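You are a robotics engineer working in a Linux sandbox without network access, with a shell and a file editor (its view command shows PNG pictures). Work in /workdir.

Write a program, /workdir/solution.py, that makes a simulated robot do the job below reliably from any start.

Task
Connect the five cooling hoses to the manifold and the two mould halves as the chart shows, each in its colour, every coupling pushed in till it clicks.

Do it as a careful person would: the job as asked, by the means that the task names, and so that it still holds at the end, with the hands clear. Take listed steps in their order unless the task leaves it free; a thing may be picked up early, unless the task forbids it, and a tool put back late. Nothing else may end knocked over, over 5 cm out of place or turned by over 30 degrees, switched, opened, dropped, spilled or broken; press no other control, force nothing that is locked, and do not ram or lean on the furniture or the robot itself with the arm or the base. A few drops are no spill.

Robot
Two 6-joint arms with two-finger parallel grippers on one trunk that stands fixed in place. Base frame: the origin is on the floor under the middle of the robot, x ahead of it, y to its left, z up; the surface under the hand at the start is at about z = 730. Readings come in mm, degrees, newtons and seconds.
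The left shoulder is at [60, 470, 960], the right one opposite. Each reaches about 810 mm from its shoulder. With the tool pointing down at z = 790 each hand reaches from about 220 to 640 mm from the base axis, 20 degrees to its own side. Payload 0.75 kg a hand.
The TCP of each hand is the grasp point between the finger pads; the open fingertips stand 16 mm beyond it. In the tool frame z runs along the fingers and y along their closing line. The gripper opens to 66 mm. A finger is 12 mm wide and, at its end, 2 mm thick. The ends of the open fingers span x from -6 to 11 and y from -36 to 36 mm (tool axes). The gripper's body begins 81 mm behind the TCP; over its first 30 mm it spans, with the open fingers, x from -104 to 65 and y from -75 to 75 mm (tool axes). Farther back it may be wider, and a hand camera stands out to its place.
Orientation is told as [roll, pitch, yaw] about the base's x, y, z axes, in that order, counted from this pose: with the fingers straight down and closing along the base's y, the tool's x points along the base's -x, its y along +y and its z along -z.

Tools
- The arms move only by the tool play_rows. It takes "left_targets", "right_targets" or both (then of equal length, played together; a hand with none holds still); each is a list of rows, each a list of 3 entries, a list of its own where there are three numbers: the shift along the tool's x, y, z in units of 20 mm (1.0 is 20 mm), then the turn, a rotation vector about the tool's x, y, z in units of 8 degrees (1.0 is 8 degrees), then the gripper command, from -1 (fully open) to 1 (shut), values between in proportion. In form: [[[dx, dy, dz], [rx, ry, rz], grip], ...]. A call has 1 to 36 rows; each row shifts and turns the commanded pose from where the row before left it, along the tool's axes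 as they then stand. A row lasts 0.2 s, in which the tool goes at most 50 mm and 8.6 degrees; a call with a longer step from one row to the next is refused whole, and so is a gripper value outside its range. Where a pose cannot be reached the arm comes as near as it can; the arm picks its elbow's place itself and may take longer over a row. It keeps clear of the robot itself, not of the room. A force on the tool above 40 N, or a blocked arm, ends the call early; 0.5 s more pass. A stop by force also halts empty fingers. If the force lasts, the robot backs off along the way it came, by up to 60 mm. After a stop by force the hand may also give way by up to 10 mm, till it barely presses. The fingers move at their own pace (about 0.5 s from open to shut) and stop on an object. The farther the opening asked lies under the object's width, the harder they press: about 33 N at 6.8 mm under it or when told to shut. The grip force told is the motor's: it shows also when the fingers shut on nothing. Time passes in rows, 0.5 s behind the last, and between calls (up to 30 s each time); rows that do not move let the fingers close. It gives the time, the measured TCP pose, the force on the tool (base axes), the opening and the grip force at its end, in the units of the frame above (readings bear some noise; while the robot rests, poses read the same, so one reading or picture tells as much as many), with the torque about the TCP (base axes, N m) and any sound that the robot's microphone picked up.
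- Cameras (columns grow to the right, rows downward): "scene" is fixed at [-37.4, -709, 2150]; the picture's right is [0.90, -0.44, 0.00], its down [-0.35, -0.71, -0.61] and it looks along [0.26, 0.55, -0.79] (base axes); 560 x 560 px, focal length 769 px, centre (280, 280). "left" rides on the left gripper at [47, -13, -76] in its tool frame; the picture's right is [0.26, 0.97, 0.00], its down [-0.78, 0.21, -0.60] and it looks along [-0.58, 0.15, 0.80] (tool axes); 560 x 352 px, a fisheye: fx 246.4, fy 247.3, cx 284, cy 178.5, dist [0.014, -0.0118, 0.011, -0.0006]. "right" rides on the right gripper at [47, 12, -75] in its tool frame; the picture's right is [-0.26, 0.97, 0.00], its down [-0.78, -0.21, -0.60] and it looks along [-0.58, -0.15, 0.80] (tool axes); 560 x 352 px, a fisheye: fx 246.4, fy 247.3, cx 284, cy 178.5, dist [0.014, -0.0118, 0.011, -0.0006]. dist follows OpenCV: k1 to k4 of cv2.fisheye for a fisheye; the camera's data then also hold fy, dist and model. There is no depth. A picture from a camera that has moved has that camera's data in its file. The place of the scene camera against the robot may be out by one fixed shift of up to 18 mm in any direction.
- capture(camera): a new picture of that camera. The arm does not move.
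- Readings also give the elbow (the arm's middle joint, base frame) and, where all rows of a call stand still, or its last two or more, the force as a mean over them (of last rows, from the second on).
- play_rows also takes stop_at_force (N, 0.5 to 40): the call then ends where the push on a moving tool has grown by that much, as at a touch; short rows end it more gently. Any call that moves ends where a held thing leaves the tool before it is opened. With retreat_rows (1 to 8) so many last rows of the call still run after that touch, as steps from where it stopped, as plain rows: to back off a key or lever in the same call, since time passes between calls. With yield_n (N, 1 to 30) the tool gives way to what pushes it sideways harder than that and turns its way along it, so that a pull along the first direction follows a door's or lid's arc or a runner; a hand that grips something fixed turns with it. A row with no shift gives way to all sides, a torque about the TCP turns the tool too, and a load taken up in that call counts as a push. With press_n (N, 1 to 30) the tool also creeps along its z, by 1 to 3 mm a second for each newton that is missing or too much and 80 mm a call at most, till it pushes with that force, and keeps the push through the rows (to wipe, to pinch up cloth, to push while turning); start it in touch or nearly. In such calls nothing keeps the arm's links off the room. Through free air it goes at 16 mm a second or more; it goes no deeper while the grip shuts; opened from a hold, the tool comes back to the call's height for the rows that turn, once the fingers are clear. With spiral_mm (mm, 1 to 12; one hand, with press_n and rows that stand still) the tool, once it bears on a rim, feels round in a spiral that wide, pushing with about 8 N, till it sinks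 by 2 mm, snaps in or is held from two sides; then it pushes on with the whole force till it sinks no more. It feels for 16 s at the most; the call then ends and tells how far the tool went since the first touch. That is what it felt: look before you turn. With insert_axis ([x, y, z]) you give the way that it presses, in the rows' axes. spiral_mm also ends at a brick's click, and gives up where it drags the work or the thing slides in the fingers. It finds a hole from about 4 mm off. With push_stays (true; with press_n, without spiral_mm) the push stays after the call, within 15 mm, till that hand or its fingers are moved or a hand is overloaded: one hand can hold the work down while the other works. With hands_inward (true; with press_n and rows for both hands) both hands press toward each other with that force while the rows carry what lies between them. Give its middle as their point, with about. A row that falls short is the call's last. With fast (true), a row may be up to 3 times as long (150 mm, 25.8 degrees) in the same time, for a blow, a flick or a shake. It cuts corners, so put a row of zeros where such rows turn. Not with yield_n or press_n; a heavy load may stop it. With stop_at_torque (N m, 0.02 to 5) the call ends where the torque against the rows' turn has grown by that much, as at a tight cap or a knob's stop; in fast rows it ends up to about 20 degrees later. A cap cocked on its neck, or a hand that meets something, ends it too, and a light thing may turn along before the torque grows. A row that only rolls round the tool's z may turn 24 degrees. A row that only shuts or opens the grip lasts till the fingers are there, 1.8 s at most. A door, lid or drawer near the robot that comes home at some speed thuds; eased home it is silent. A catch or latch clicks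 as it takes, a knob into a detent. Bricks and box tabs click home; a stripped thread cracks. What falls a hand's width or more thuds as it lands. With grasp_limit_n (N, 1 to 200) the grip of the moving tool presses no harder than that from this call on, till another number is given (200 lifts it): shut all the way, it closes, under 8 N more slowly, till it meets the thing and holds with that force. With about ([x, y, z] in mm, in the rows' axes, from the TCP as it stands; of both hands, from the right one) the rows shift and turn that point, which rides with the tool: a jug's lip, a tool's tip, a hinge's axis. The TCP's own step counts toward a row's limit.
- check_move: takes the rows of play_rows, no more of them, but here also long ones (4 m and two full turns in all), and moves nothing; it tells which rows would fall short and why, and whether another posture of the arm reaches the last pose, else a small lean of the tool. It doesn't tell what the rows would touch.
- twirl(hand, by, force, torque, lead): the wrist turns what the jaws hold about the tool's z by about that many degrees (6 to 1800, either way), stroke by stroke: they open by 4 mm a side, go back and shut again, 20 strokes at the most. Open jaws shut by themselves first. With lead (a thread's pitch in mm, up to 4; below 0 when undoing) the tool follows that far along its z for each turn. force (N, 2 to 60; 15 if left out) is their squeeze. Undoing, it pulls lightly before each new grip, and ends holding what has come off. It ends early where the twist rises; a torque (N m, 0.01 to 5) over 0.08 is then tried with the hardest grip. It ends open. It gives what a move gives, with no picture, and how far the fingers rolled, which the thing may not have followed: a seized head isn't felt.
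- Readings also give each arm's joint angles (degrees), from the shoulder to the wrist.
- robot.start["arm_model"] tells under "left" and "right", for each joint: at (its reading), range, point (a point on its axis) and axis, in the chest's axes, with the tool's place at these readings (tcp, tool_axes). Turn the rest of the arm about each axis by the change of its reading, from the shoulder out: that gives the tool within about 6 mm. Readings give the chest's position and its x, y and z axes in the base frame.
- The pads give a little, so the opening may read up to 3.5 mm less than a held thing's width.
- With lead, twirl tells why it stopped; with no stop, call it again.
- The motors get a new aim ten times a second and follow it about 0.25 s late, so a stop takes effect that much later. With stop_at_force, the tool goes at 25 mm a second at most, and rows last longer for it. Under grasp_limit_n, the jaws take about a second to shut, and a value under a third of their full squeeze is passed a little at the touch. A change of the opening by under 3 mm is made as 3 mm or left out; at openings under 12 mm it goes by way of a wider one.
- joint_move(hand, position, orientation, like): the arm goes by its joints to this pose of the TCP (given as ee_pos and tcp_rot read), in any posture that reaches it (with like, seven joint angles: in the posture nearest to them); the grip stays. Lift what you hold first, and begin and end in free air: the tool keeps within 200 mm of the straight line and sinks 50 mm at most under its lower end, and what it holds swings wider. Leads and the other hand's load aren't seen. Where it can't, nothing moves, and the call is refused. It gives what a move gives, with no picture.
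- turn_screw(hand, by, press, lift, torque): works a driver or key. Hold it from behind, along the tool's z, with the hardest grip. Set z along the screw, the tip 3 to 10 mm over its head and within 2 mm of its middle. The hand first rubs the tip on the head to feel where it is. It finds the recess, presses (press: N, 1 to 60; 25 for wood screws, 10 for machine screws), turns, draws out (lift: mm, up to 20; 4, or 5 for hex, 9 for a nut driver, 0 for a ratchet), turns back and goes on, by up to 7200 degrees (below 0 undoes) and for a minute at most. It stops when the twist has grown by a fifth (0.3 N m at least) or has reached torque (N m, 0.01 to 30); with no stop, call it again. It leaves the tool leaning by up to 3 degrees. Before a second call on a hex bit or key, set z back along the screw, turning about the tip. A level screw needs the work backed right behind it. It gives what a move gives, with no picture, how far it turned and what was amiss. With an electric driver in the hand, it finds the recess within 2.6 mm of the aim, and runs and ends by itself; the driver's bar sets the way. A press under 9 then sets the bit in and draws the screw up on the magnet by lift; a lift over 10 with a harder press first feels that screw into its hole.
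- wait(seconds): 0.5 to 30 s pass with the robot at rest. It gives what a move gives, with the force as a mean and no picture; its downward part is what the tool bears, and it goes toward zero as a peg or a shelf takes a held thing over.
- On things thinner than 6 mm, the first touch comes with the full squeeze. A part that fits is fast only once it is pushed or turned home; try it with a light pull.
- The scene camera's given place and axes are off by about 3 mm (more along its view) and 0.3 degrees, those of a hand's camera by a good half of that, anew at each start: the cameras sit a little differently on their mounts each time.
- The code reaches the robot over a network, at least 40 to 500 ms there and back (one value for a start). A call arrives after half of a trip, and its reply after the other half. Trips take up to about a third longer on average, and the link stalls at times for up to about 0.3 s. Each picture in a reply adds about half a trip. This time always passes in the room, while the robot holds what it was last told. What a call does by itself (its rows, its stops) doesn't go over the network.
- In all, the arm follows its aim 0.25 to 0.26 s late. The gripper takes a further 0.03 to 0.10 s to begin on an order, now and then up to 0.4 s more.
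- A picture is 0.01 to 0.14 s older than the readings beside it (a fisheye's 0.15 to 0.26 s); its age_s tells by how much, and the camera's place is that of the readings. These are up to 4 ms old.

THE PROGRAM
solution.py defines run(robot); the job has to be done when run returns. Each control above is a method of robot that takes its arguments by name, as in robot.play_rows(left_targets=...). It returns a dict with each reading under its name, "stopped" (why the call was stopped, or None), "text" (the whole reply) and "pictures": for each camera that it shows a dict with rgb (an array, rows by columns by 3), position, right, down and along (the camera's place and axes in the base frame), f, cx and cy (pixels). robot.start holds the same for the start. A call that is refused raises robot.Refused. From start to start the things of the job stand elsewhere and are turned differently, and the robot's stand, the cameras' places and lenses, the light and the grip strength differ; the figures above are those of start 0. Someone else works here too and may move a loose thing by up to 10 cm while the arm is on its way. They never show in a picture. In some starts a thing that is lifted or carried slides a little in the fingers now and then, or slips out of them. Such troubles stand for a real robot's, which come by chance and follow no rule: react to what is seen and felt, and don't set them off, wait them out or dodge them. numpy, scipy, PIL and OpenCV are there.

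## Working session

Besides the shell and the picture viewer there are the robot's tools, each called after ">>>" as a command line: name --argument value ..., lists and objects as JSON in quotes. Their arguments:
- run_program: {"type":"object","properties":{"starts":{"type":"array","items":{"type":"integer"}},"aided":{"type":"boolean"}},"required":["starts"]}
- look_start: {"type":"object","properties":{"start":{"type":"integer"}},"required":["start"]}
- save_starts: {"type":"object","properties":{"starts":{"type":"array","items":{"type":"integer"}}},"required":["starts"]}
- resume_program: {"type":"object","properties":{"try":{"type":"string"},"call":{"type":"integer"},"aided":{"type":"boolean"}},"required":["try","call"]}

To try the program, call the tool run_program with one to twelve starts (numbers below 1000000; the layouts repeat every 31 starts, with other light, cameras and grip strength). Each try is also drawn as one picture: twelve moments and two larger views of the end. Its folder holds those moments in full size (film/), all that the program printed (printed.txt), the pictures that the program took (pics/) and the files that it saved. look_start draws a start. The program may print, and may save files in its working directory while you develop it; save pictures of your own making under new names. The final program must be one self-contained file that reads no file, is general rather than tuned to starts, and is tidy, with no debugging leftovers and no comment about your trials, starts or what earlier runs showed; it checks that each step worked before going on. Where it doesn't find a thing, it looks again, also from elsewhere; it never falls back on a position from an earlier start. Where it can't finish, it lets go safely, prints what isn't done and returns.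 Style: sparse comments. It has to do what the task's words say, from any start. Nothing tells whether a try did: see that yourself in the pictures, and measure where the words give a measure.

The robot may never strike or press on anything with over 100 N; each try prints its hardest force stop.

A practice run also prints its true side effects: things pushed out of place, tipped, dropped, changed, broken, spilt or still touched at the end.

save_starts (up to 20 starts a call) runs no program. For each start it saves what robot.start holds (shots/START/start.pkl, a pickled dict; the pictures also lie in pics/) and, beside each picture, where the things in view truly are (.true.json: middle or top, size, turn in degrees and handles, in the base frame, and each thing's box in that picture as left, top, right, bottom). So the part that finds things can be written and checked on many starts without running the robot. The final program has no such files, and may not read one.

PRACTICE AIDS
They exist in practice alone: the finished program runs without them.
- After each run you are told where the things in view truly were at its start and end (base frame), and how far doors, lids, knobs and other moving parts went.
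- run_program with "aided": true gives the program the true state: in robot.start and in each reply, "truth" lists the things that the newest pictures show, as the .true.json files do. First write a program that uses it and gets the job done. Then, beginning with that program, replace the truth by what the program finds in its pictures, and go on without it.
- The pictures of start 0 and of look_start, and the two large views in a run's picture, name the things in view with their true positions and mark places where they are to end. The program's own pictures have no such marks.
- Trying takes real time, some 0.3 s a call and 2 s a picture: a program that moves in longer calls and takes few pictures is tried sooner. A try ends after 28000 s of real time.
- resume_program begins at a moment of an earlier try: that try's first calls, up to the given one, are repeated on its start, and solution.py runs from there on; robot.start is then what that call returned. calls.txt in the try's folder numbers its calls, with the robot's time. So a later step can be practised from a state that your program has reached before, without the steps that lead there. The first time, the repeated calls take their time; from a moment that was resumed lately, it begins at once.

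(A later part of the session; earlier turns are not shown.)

View /workdir/v/a.png

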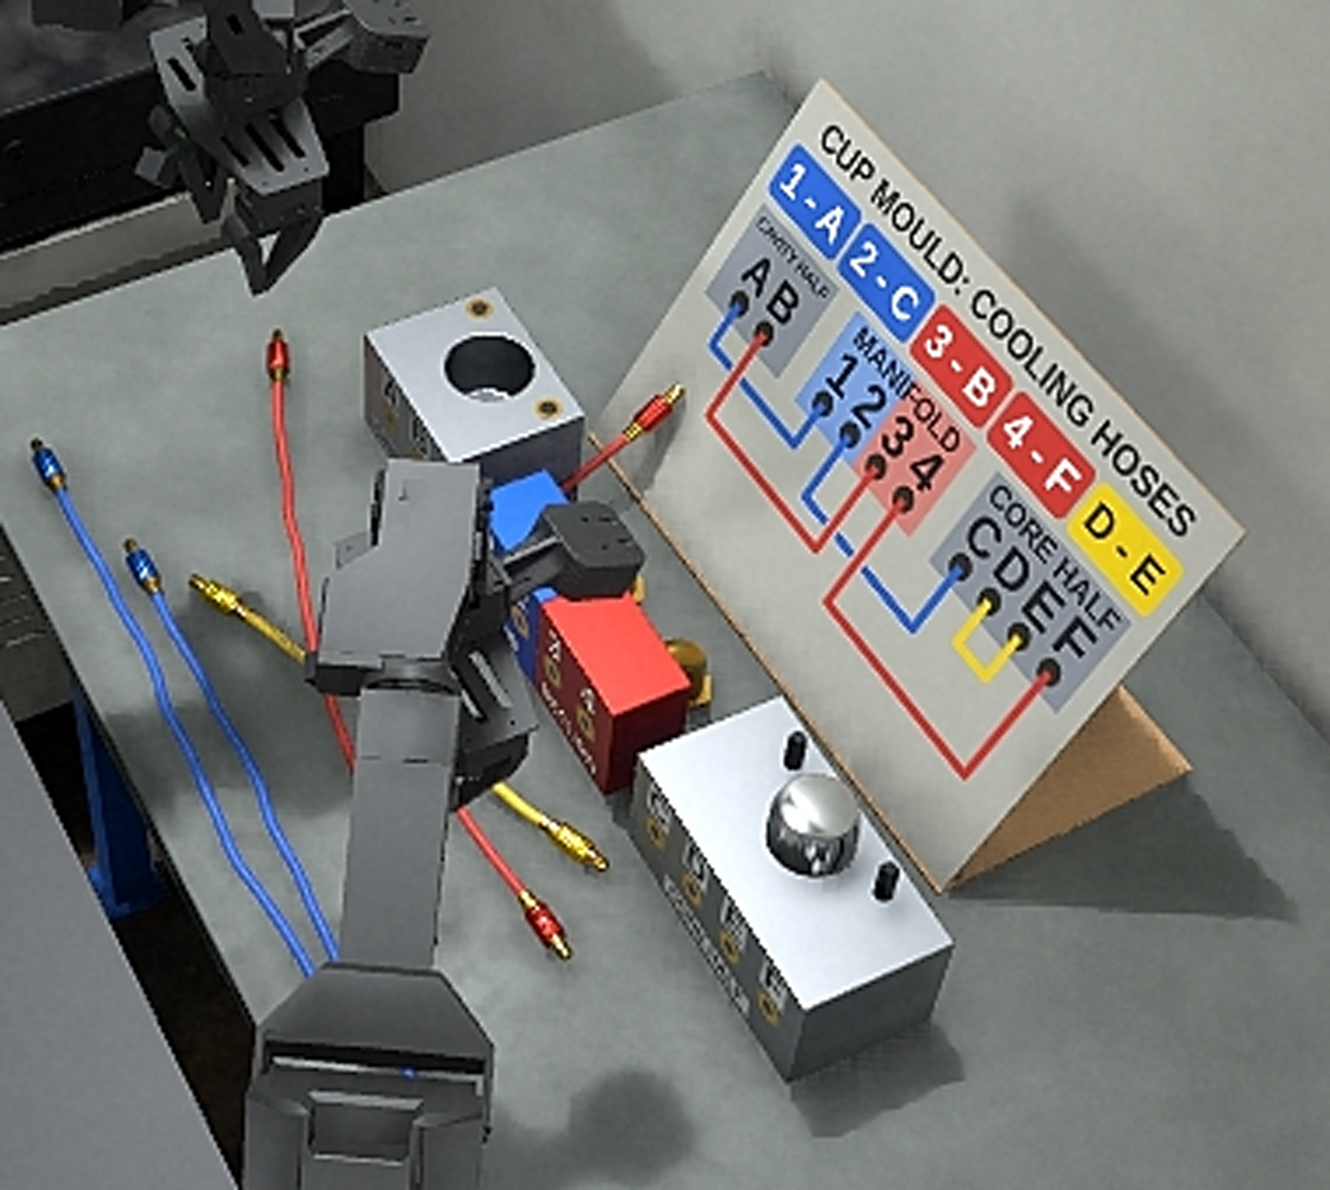

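View /workdir/v/sc0.png

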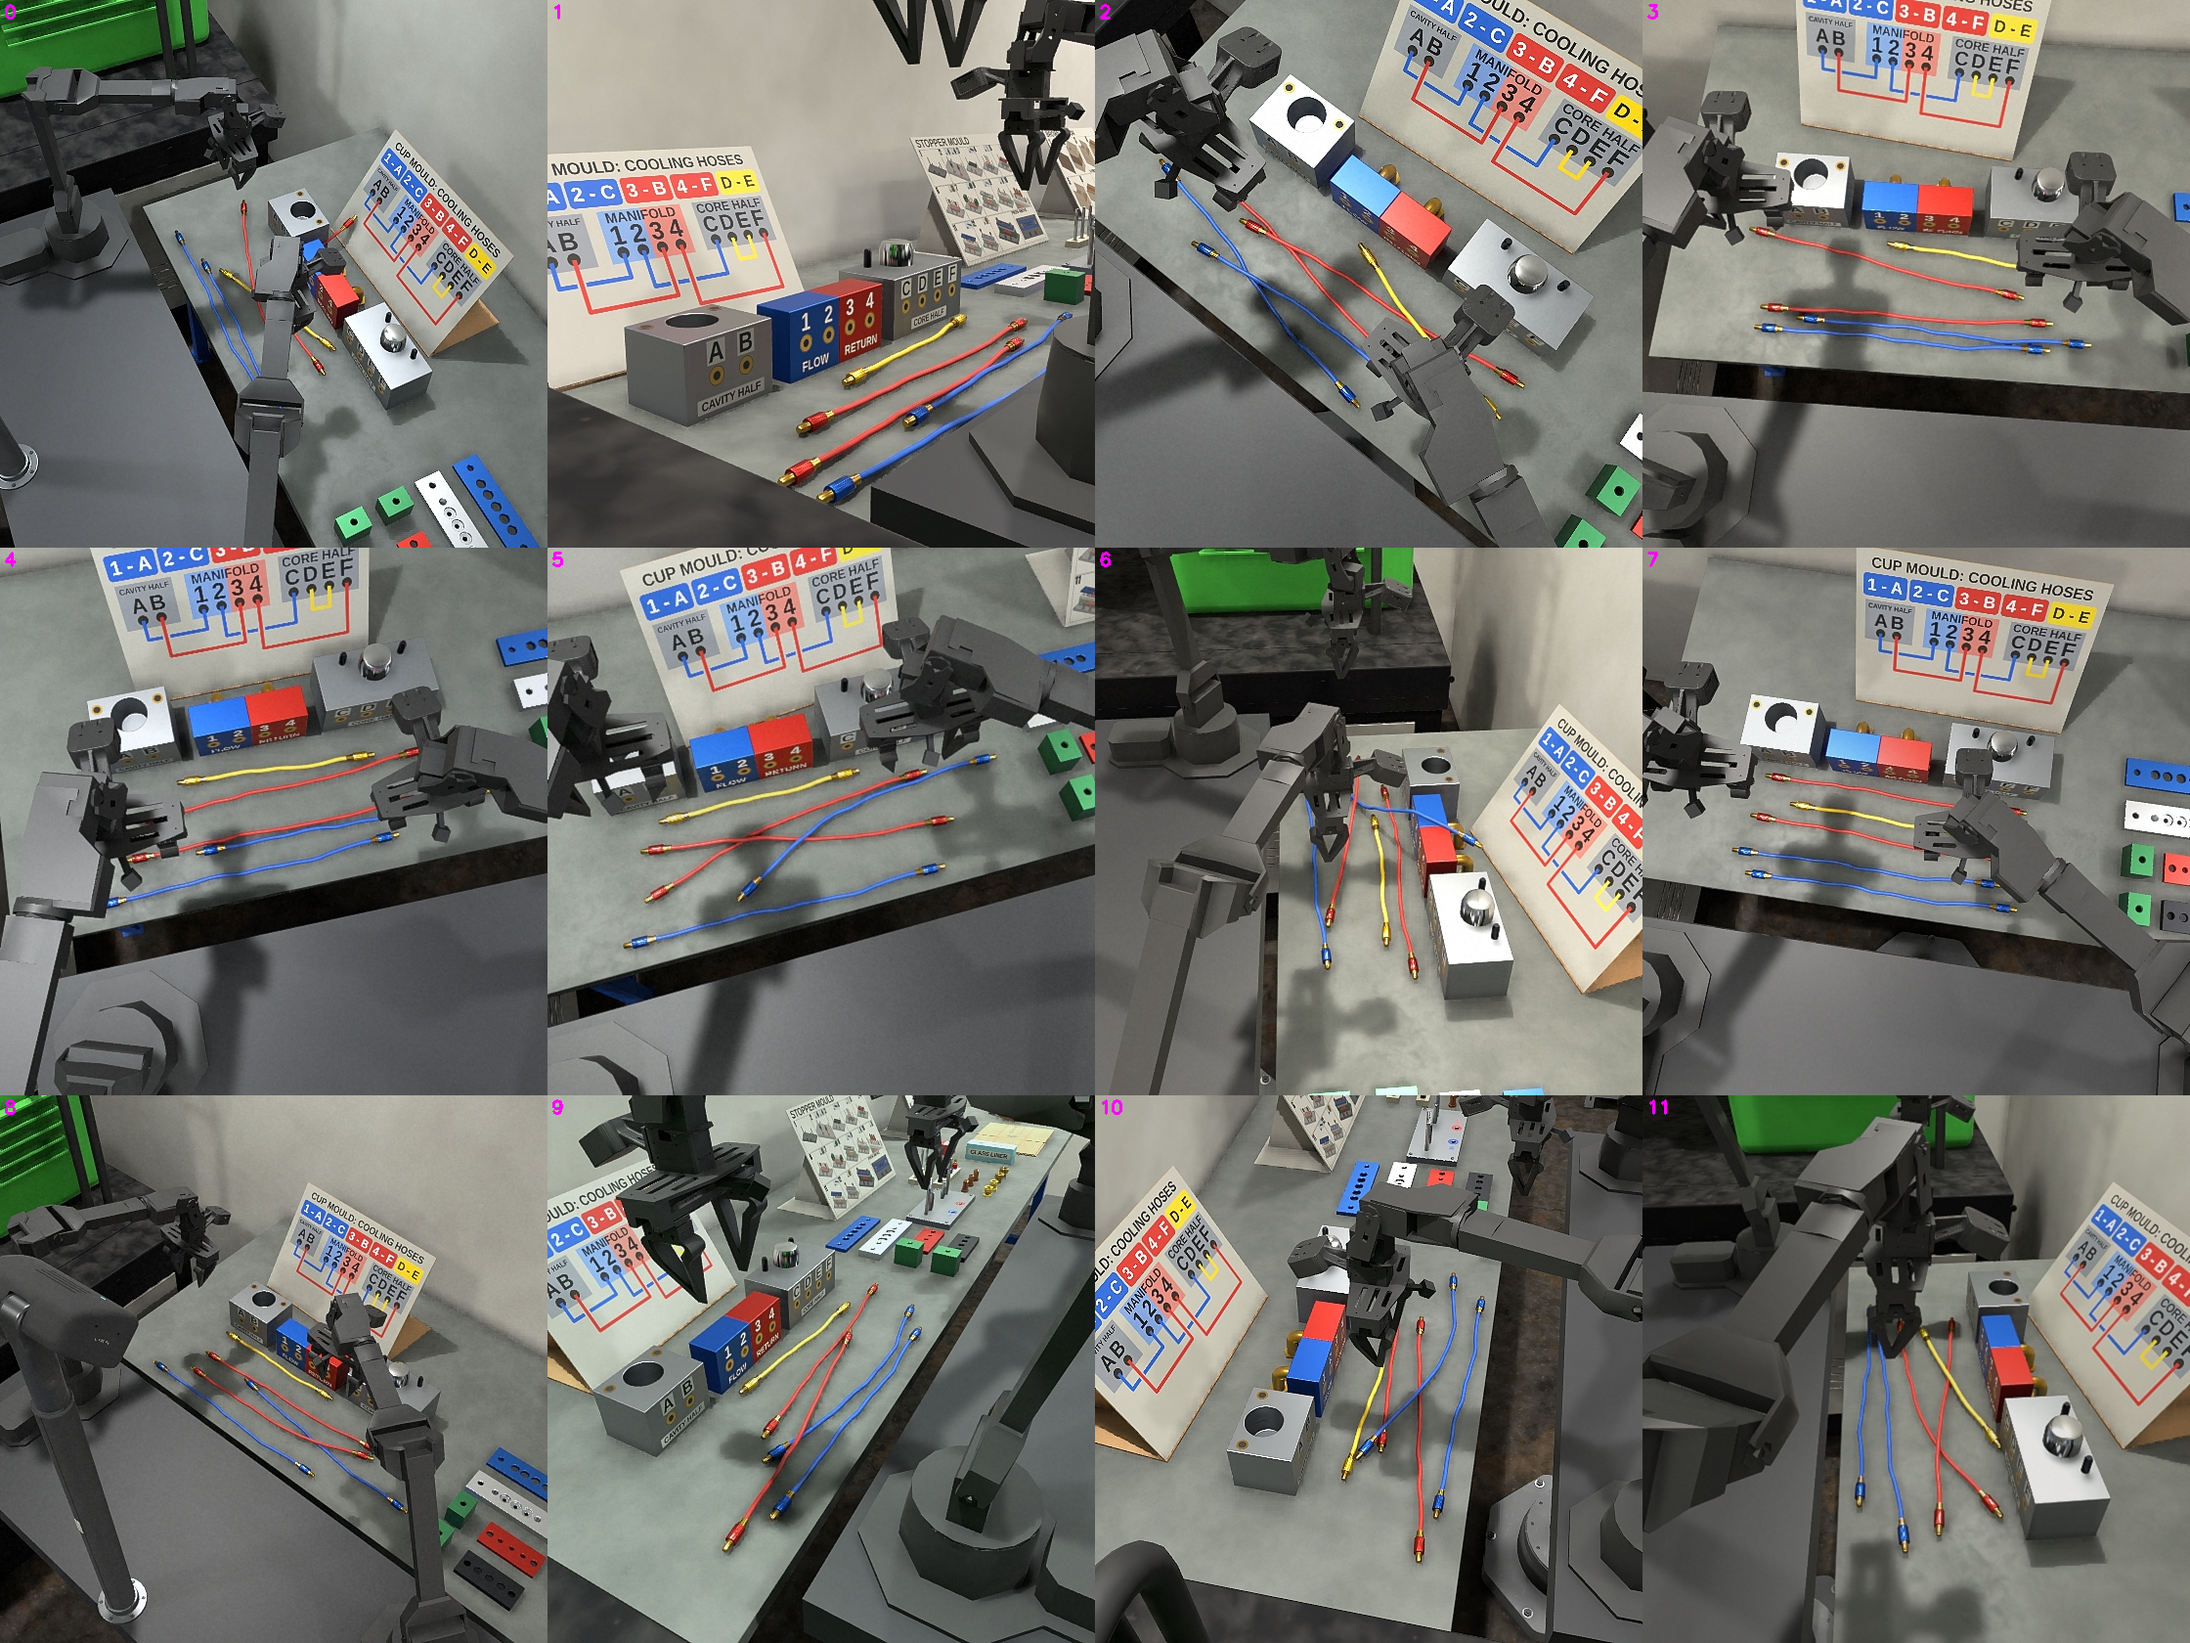

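View /workdir/v/sc1.png

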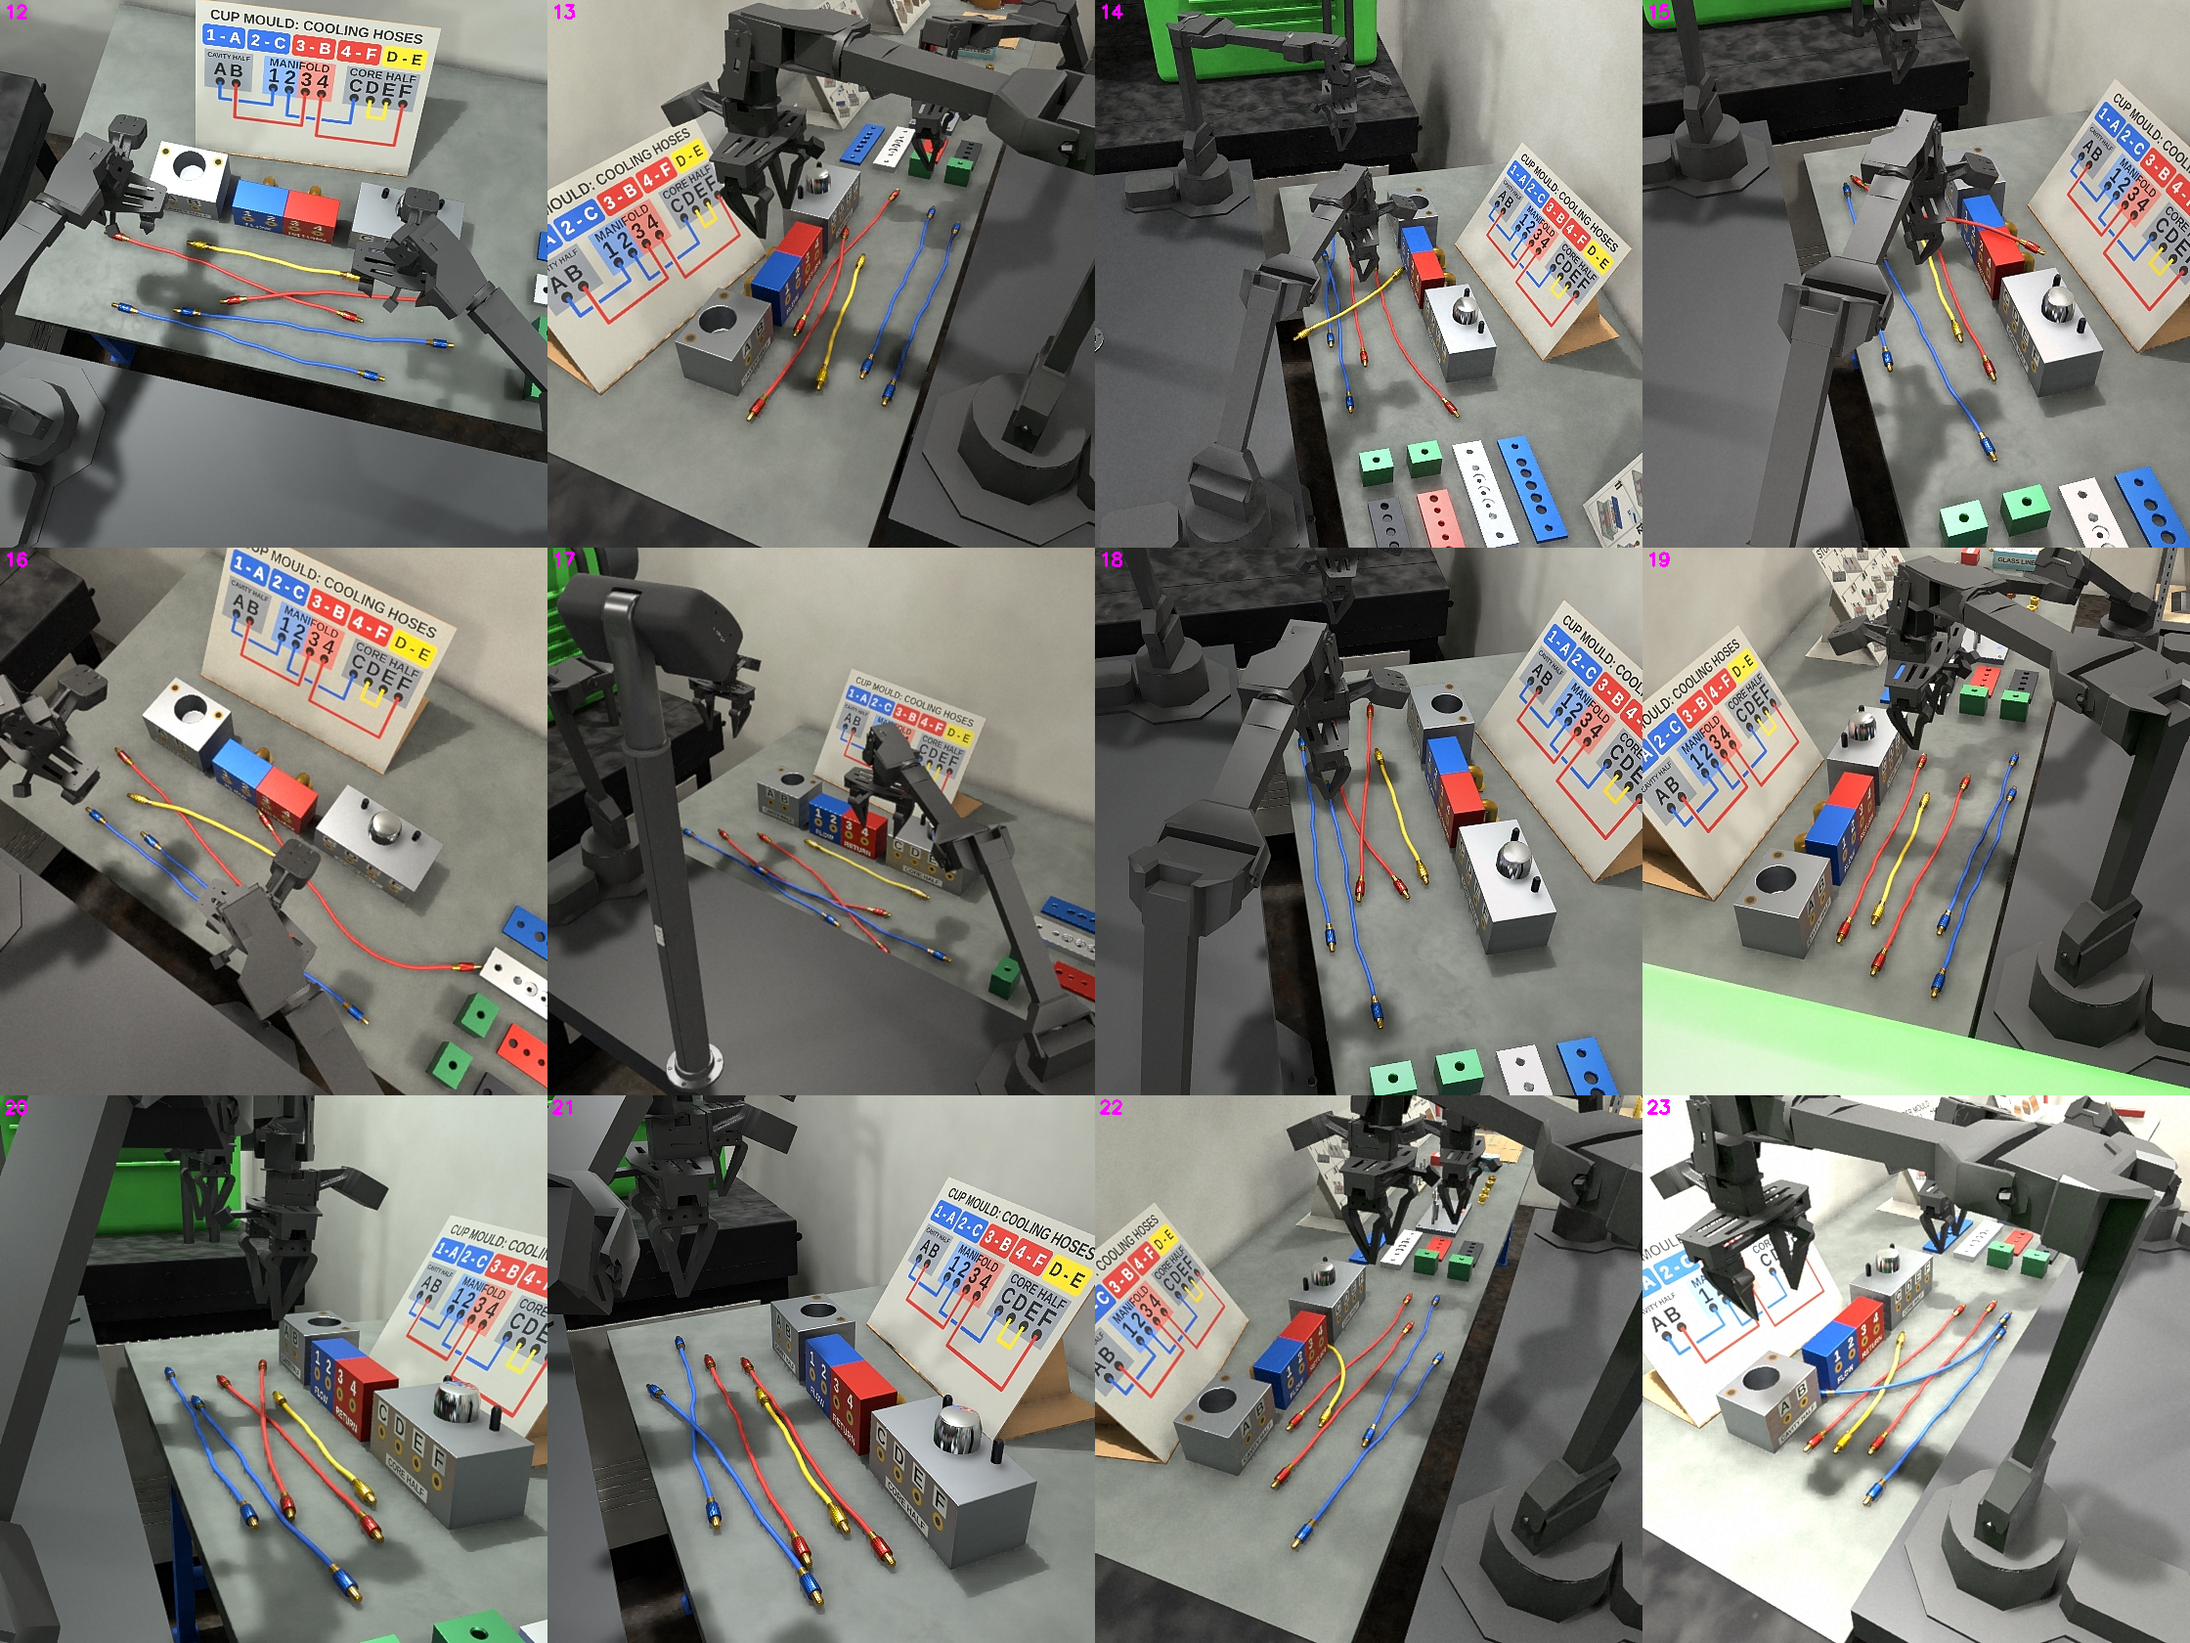

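View /workdir/v/sc2.png

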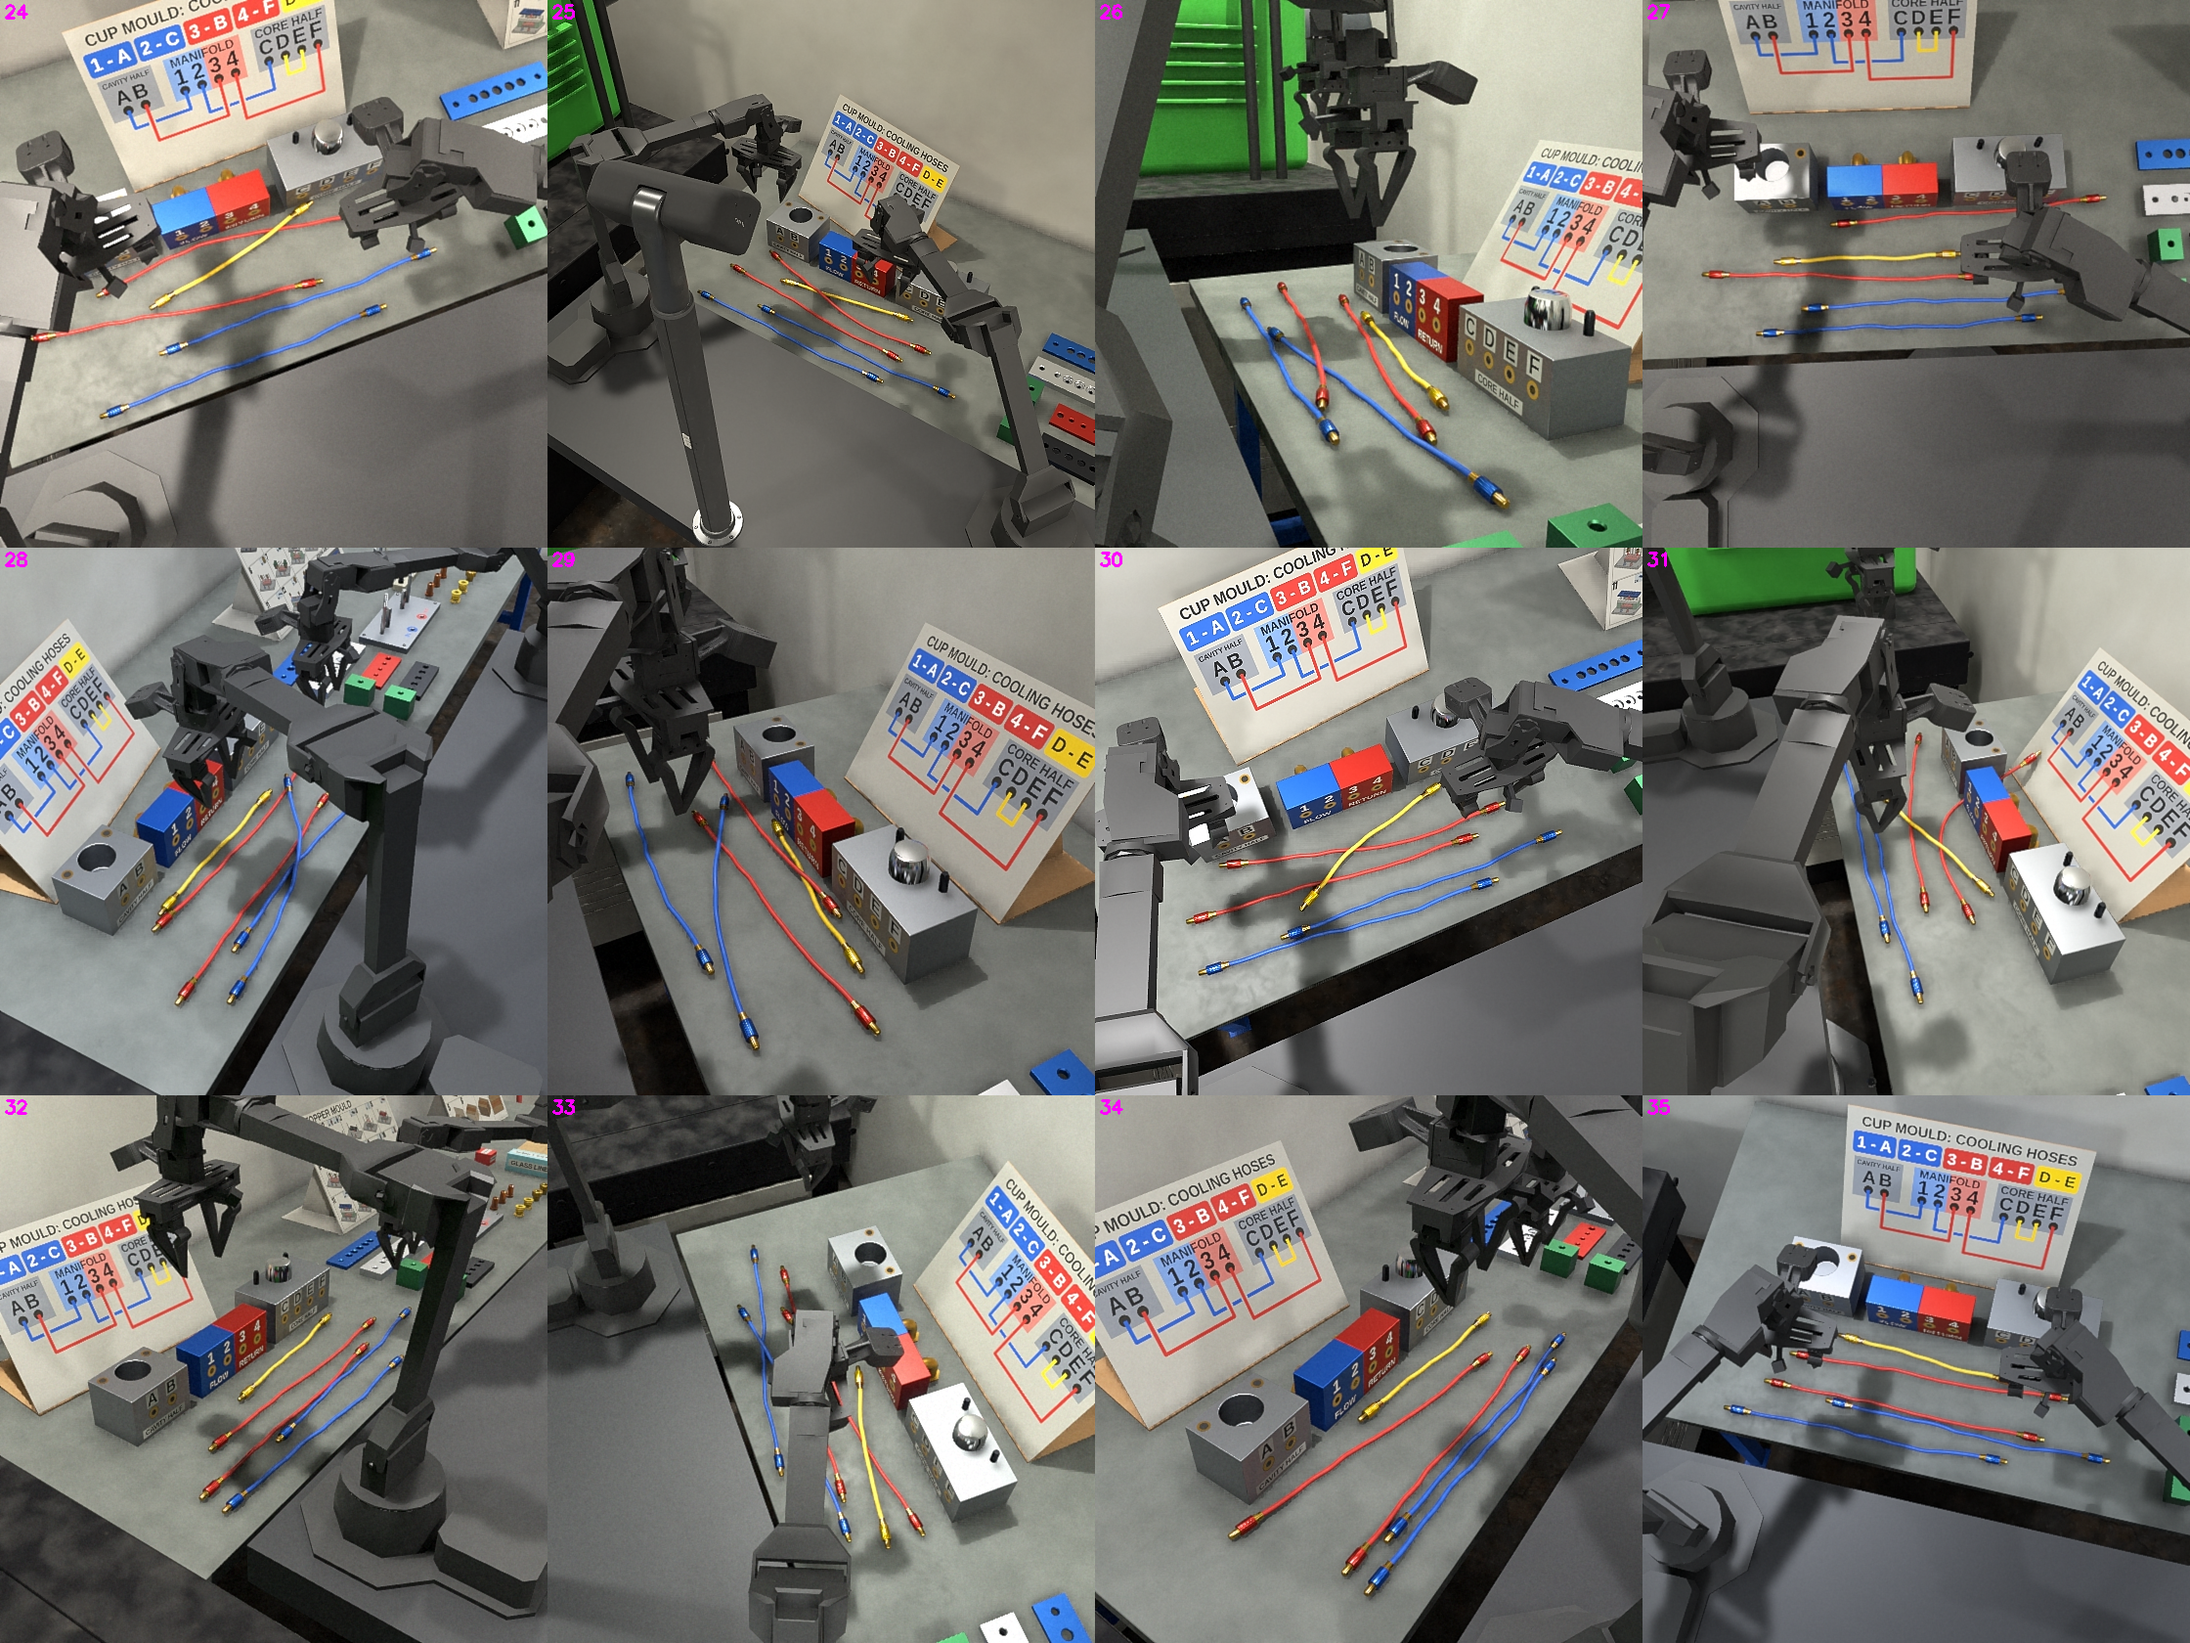

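```bash
cd /workdir; python3 -c "
import pickle, json, numpy as np
for i in range(33):
    s=pickle.load(open(f'shots/{i}/start.pkl','rb'))
    am=s['arm_model']
    print(i,'shL',am['left']['point'][1],'shR',am['right']['point'][1],'ch',s['chest position'],'L',s['left_ee_pos'],'R',s['right_ee_pos'], 'f',s['pictures']['left']['f'],s['pictures']['right']['f'],s['pictures']['left']['rgb'].shape)
names=set()
for i in range(40):
    for c in ['scene','left','right']:
        for t in json.load(open(f'shots/{i}/pics/000_{c}.true.json'))['things']: names.add(t['name'])
print(names)
"
```

```text
0 shL [60.0, 470.0, 0.0] shR [60.0, -470.0, 0.0] ch [-0.0, -0.0, 960.0] L [386.4, 325.3, 1046.0] R [351.0, 2.6, 968.2] f 246.4 246.4 (352, 560, 3)
1 shL [60.0, 470.0, 0.0] shR [60.0, -470.0, 0.0] ch [0.1, -0.1, 960.1] L [281.1, 381.0, 1100.9] R [350.5, 2.1, 968.7] f 246.4 246.4 (352, 560, 3)
2 shL [60.0, 470.0, 0.0] shR [60.0, -470.0, 0.0] ch [-0.1, -0.0, 959.9] L [312.9, 330.1, 1082.2] R [285.8, 13.9, 969.2] f 246.4 246.4 (352, 560, 3)
3 shL [60.0, 470.0, 0.0] shR [60.0, -470.0, 0.0] ch [0.0, 0.1, 960.0] L [390.7, 375.9, 1031.0] R [348.3, -49.9, 1026.4] f 246.4 246.4 (352, 560, 3)
4 shL [60.0, 470.0, 0.0] shR [60.0, -470.0, 0.0] ch [-0.1, 0.0, 960.2] L [289.1, 385.9, 1035.3] R [285.5, 21.7, 969.2] f 246.4 246.4 (352, 560, 3)
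5 shL [60.0, 470.0, 0.0] shR [60.0, -470.0, 0.0] ch [0.0, -0.0, 960.1] L [345.8, 324.2, 1086.7] R [349.8, -28.0, 1001.8] f 246.4 246.4 (352, 560, 3)
6 shL [60.0, 470.0, 0.0] shR [60.0, -470.0, 0.0] ch [-0.1, -0.0, 959.9] L [326.1, 333.0, 1096.2] R [285.7, 18.1, 969.4] f 246.4 246.4 (352, 560, 3)
7 shL [60.0, 470.0, 0.0] shR [60.0, -470.0, 0.0] ch [0.2, -0.1, 960.1] L [370.8, 334.6, 1072.1] R [350.3, -9.6, 969.0] f 246.4 246.4 (352, 560, 3)
8 shL [60.0, 470.0, 0.0] shR [60.0, -470.0, 0.0] ch [0.0, 0.1, 959.9] L [379.6, 399.2, 999.4] R [349.0, -43.7, 992.4] f 246.4 246.4 (352, 560, 3)
9 shL [60.0, 470.0, 0.0] shR [60.0, -470.0, 0.0] ch [0.1, 0.0, 960.1] L [342.9, 467.5, 1077.1] R [287.4, -9.8, 1042.8] f 246.4 246.4 (352, 560, 3)
10 shL [60.0, 470.0, 0.0] shR [60.0, -470.0, 0.0] ch [-0.2, 0.1, 960.0] L [437.2, 344.7, 1026.4] R [284.9, -42.4, 1053.1] f 246.4 246.4 (352, 560, 3)
11 shL [60.0, 470.0, 0.0] shR [60.0, -470.0, 0.0] ch [0.0, 0.1, 960.0] L [331.3, 471.5, 1027.7] R [286.8, -3.7, 1030.3] f 246.4 246.4 (352, 560, 3)
12 shL [60.0, 470.0, 0.0] shR [60.0, -470.0, 0.0] ch [-0.1, 0.0, 960.0] L [375.5, 380.6, 1002.2] R [349.6, -37.7, 1007.0] f 246.4 246.4 (352, 560, 3)
13 shL [60.0, 470.0, 0.0] shR [60.0, -470.0, 0.0] ch [-0.1, 0.2, 960.0] L [396.2, 420.1, 1076.4] R [284.4, 36.5, 969.8] f 246.4 246.4 (352, 560, 3)
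14 shL [60.0, 470.0, 0.0] shR [60.0, -470.0, 0.0] ch [0.2, 0.1, 959.9] L [367.9, 292.2, 1067.7] R [350.1, -26.1, 969.7] f 246.4 246.4 (352, 560, 3)
15 shL [60.0, 470.0, 0.0] shR [60.0, -470.0, 0.0] ch [0.1, 0.0, 959.9] L [395.5, 324.8, 1078.3] R [350.7, -0.1, 969.2] f 246.4 246.4 (352, 560, 3)
16 shL [60.0, 470.0, 0.0] shR [60.0, -470.0, 0.0] ch [-0.2, -0.0, 960.1] L [298.7, 374.1, 1027.1] R [284.2, 31.4, 969.0] f 246.4 246.4 (352, 560, 3)
17 shL [60.0, 470.0, 0.0] shR [60.0, -470.0, 0.0] ch [-0.1, -0.2, 960.2] L [345.8, 408.9, 1061.8] R [350.4, 8.0, 968.7] f 246.4 246.4 (352, 560, 3)
18 shL [60.0, 470.0, 0.0] shR [60.0, -470.0, 0.0] ch [0.0, -0.1, 959.9] L [359.6, 372.5, 1042.1] R [284.5, -44.2, 1051.2] f 246.4 246.4 (352, 560, 3)
19 shL [60.0, 470.0, 0.0] shR [60.0, -470.0, 0.0] ch [0.0, -0.2, 960.1] L [325.3, 263.1, 1065.8] R [350.0, 13.0, 968.0] f 246.4 246.4 (352, 560, 3)
20 shL [60.0, 470.0, 0.0] shR [60.0, -470.0, 0.0] ch [0.1, -0.1, 960.0] L [351.9, 291.3, 1022.2] R [350.2, -21.3, 969.5] f 246.4 246.4 (352, 560, 3)
21 shL [60.0, 470.0, 0.0] shR [60.0, -470.0, 0.0] ch [0.1, -0.0, 960.1] L [406.5, 316.7, 1056.9] R [287.5, -1.8, 1048.3] f 246.4 246.4 (352, 560, 3)
22 shL [60.0, 470.0, 0.0] shR [60.0, -470.0, 0.0] ch [-0.1, 0.1, 959.9] L [321.0, 269.3, 1098.7] R [286.1, -28.2, 1035.1] f 246.4 246.4 (352, 560, 3)
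23 shL [60.0, 470.0, 0.0] shR [60.0, -470.0, 0.0] ch [-0.0, 0.1, 960.0] L [381.1, 427.4, 1065.5] R [350.4, 13.0, 968.8] f 246.4 246.4 (352, 560, 3)
24 shL [60.0, 470.0, 0.0] shR [60.0, -470.0, 0.0] ch [0.0, 0.0, 959.9] L [342.2, 305.9, 1092.9] R [285.9, -33.5, 1037.1] f 246.4 246.4 (352, 560, 3)
25 shL [60.0, 470.0, 0.0] shR [60.0, -470.0, 0.0] ch [-0.0, 0.1, 959.8] L [369.1, 293.0, 1061.8] R [350.2, -18.5, 969.3] f 246.4 246.4 (352, 560, 3)
26 shL [60.0, 470.0, 0.0] shR [60.0, -470.0, 0.0] ch [0.2, 0.1, 960.2] L [421.7, 316.7, 1020.9] R [347.0, -53.4, 969.7] f 246.4 246.4 (352, 560, 3)
27 shL [60.0, 470.0, 0.0] shR [60.0, -470.0, 0.0] ch [-0.1, 0.1, 960.0] L [436.7, 372.2, 1017.9] R [286.8, -18.7, 1046.7] f 246.4 246.4 (352, 560, 3)
28 shL [60.0, 470.0, 0.0] shR [60.0, -470.0, 0.0] ch [0.0, -0.0, 960.0] L [380.8, 279.9, 996.8] R [350.7, -17.3, 969.3] f 246.4 246.4 (352, 560, 3)
29 shL [60.0, 470.0, 0.0] shR [60.0, -470.0, 0.0] ch [0.0, 0.1, 959.9] L [410.6, 388.7, 1040.8] R [283.8, -48.8, 1038.5] f 246.4 246.4 (352, 560, 3)
30 shL [60.0, 470.0, 0.0] shR [60.0, -470.0, 0.0] ch [-0.0, 0.2, 960.0] L [425.6, 394.8, 1006.7] R [351.9, 4.1, 972.3] f 246.4 246.4 (352, 560, 3)
31 shL [60.0, 470.0, 0.0] shR [60.0, -470.0, 0.0] ch [0.0, -0.0, 959.9] L [355.2, 329.1, 1102.0] R [287.0, -16.2, 1032.1] f 246.4 246.4 (352, 560, 3)
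32 shL [60.0, 470.0, 0.0] shR [60.0, -470.0, 0.0] ch [-0.1, 0.1, 960.0] L [370.7, 443.4, 1098.0] R [284.7, 28.5, 968.7] f 246.4 246.4 (352, 560, 3)
{'blue hose coupling', 'red hose coupling', 'green riser block', 'hose chart', 'blue hose', 'red hose', 'yellow hose', 'yellow hose coupling'}
```

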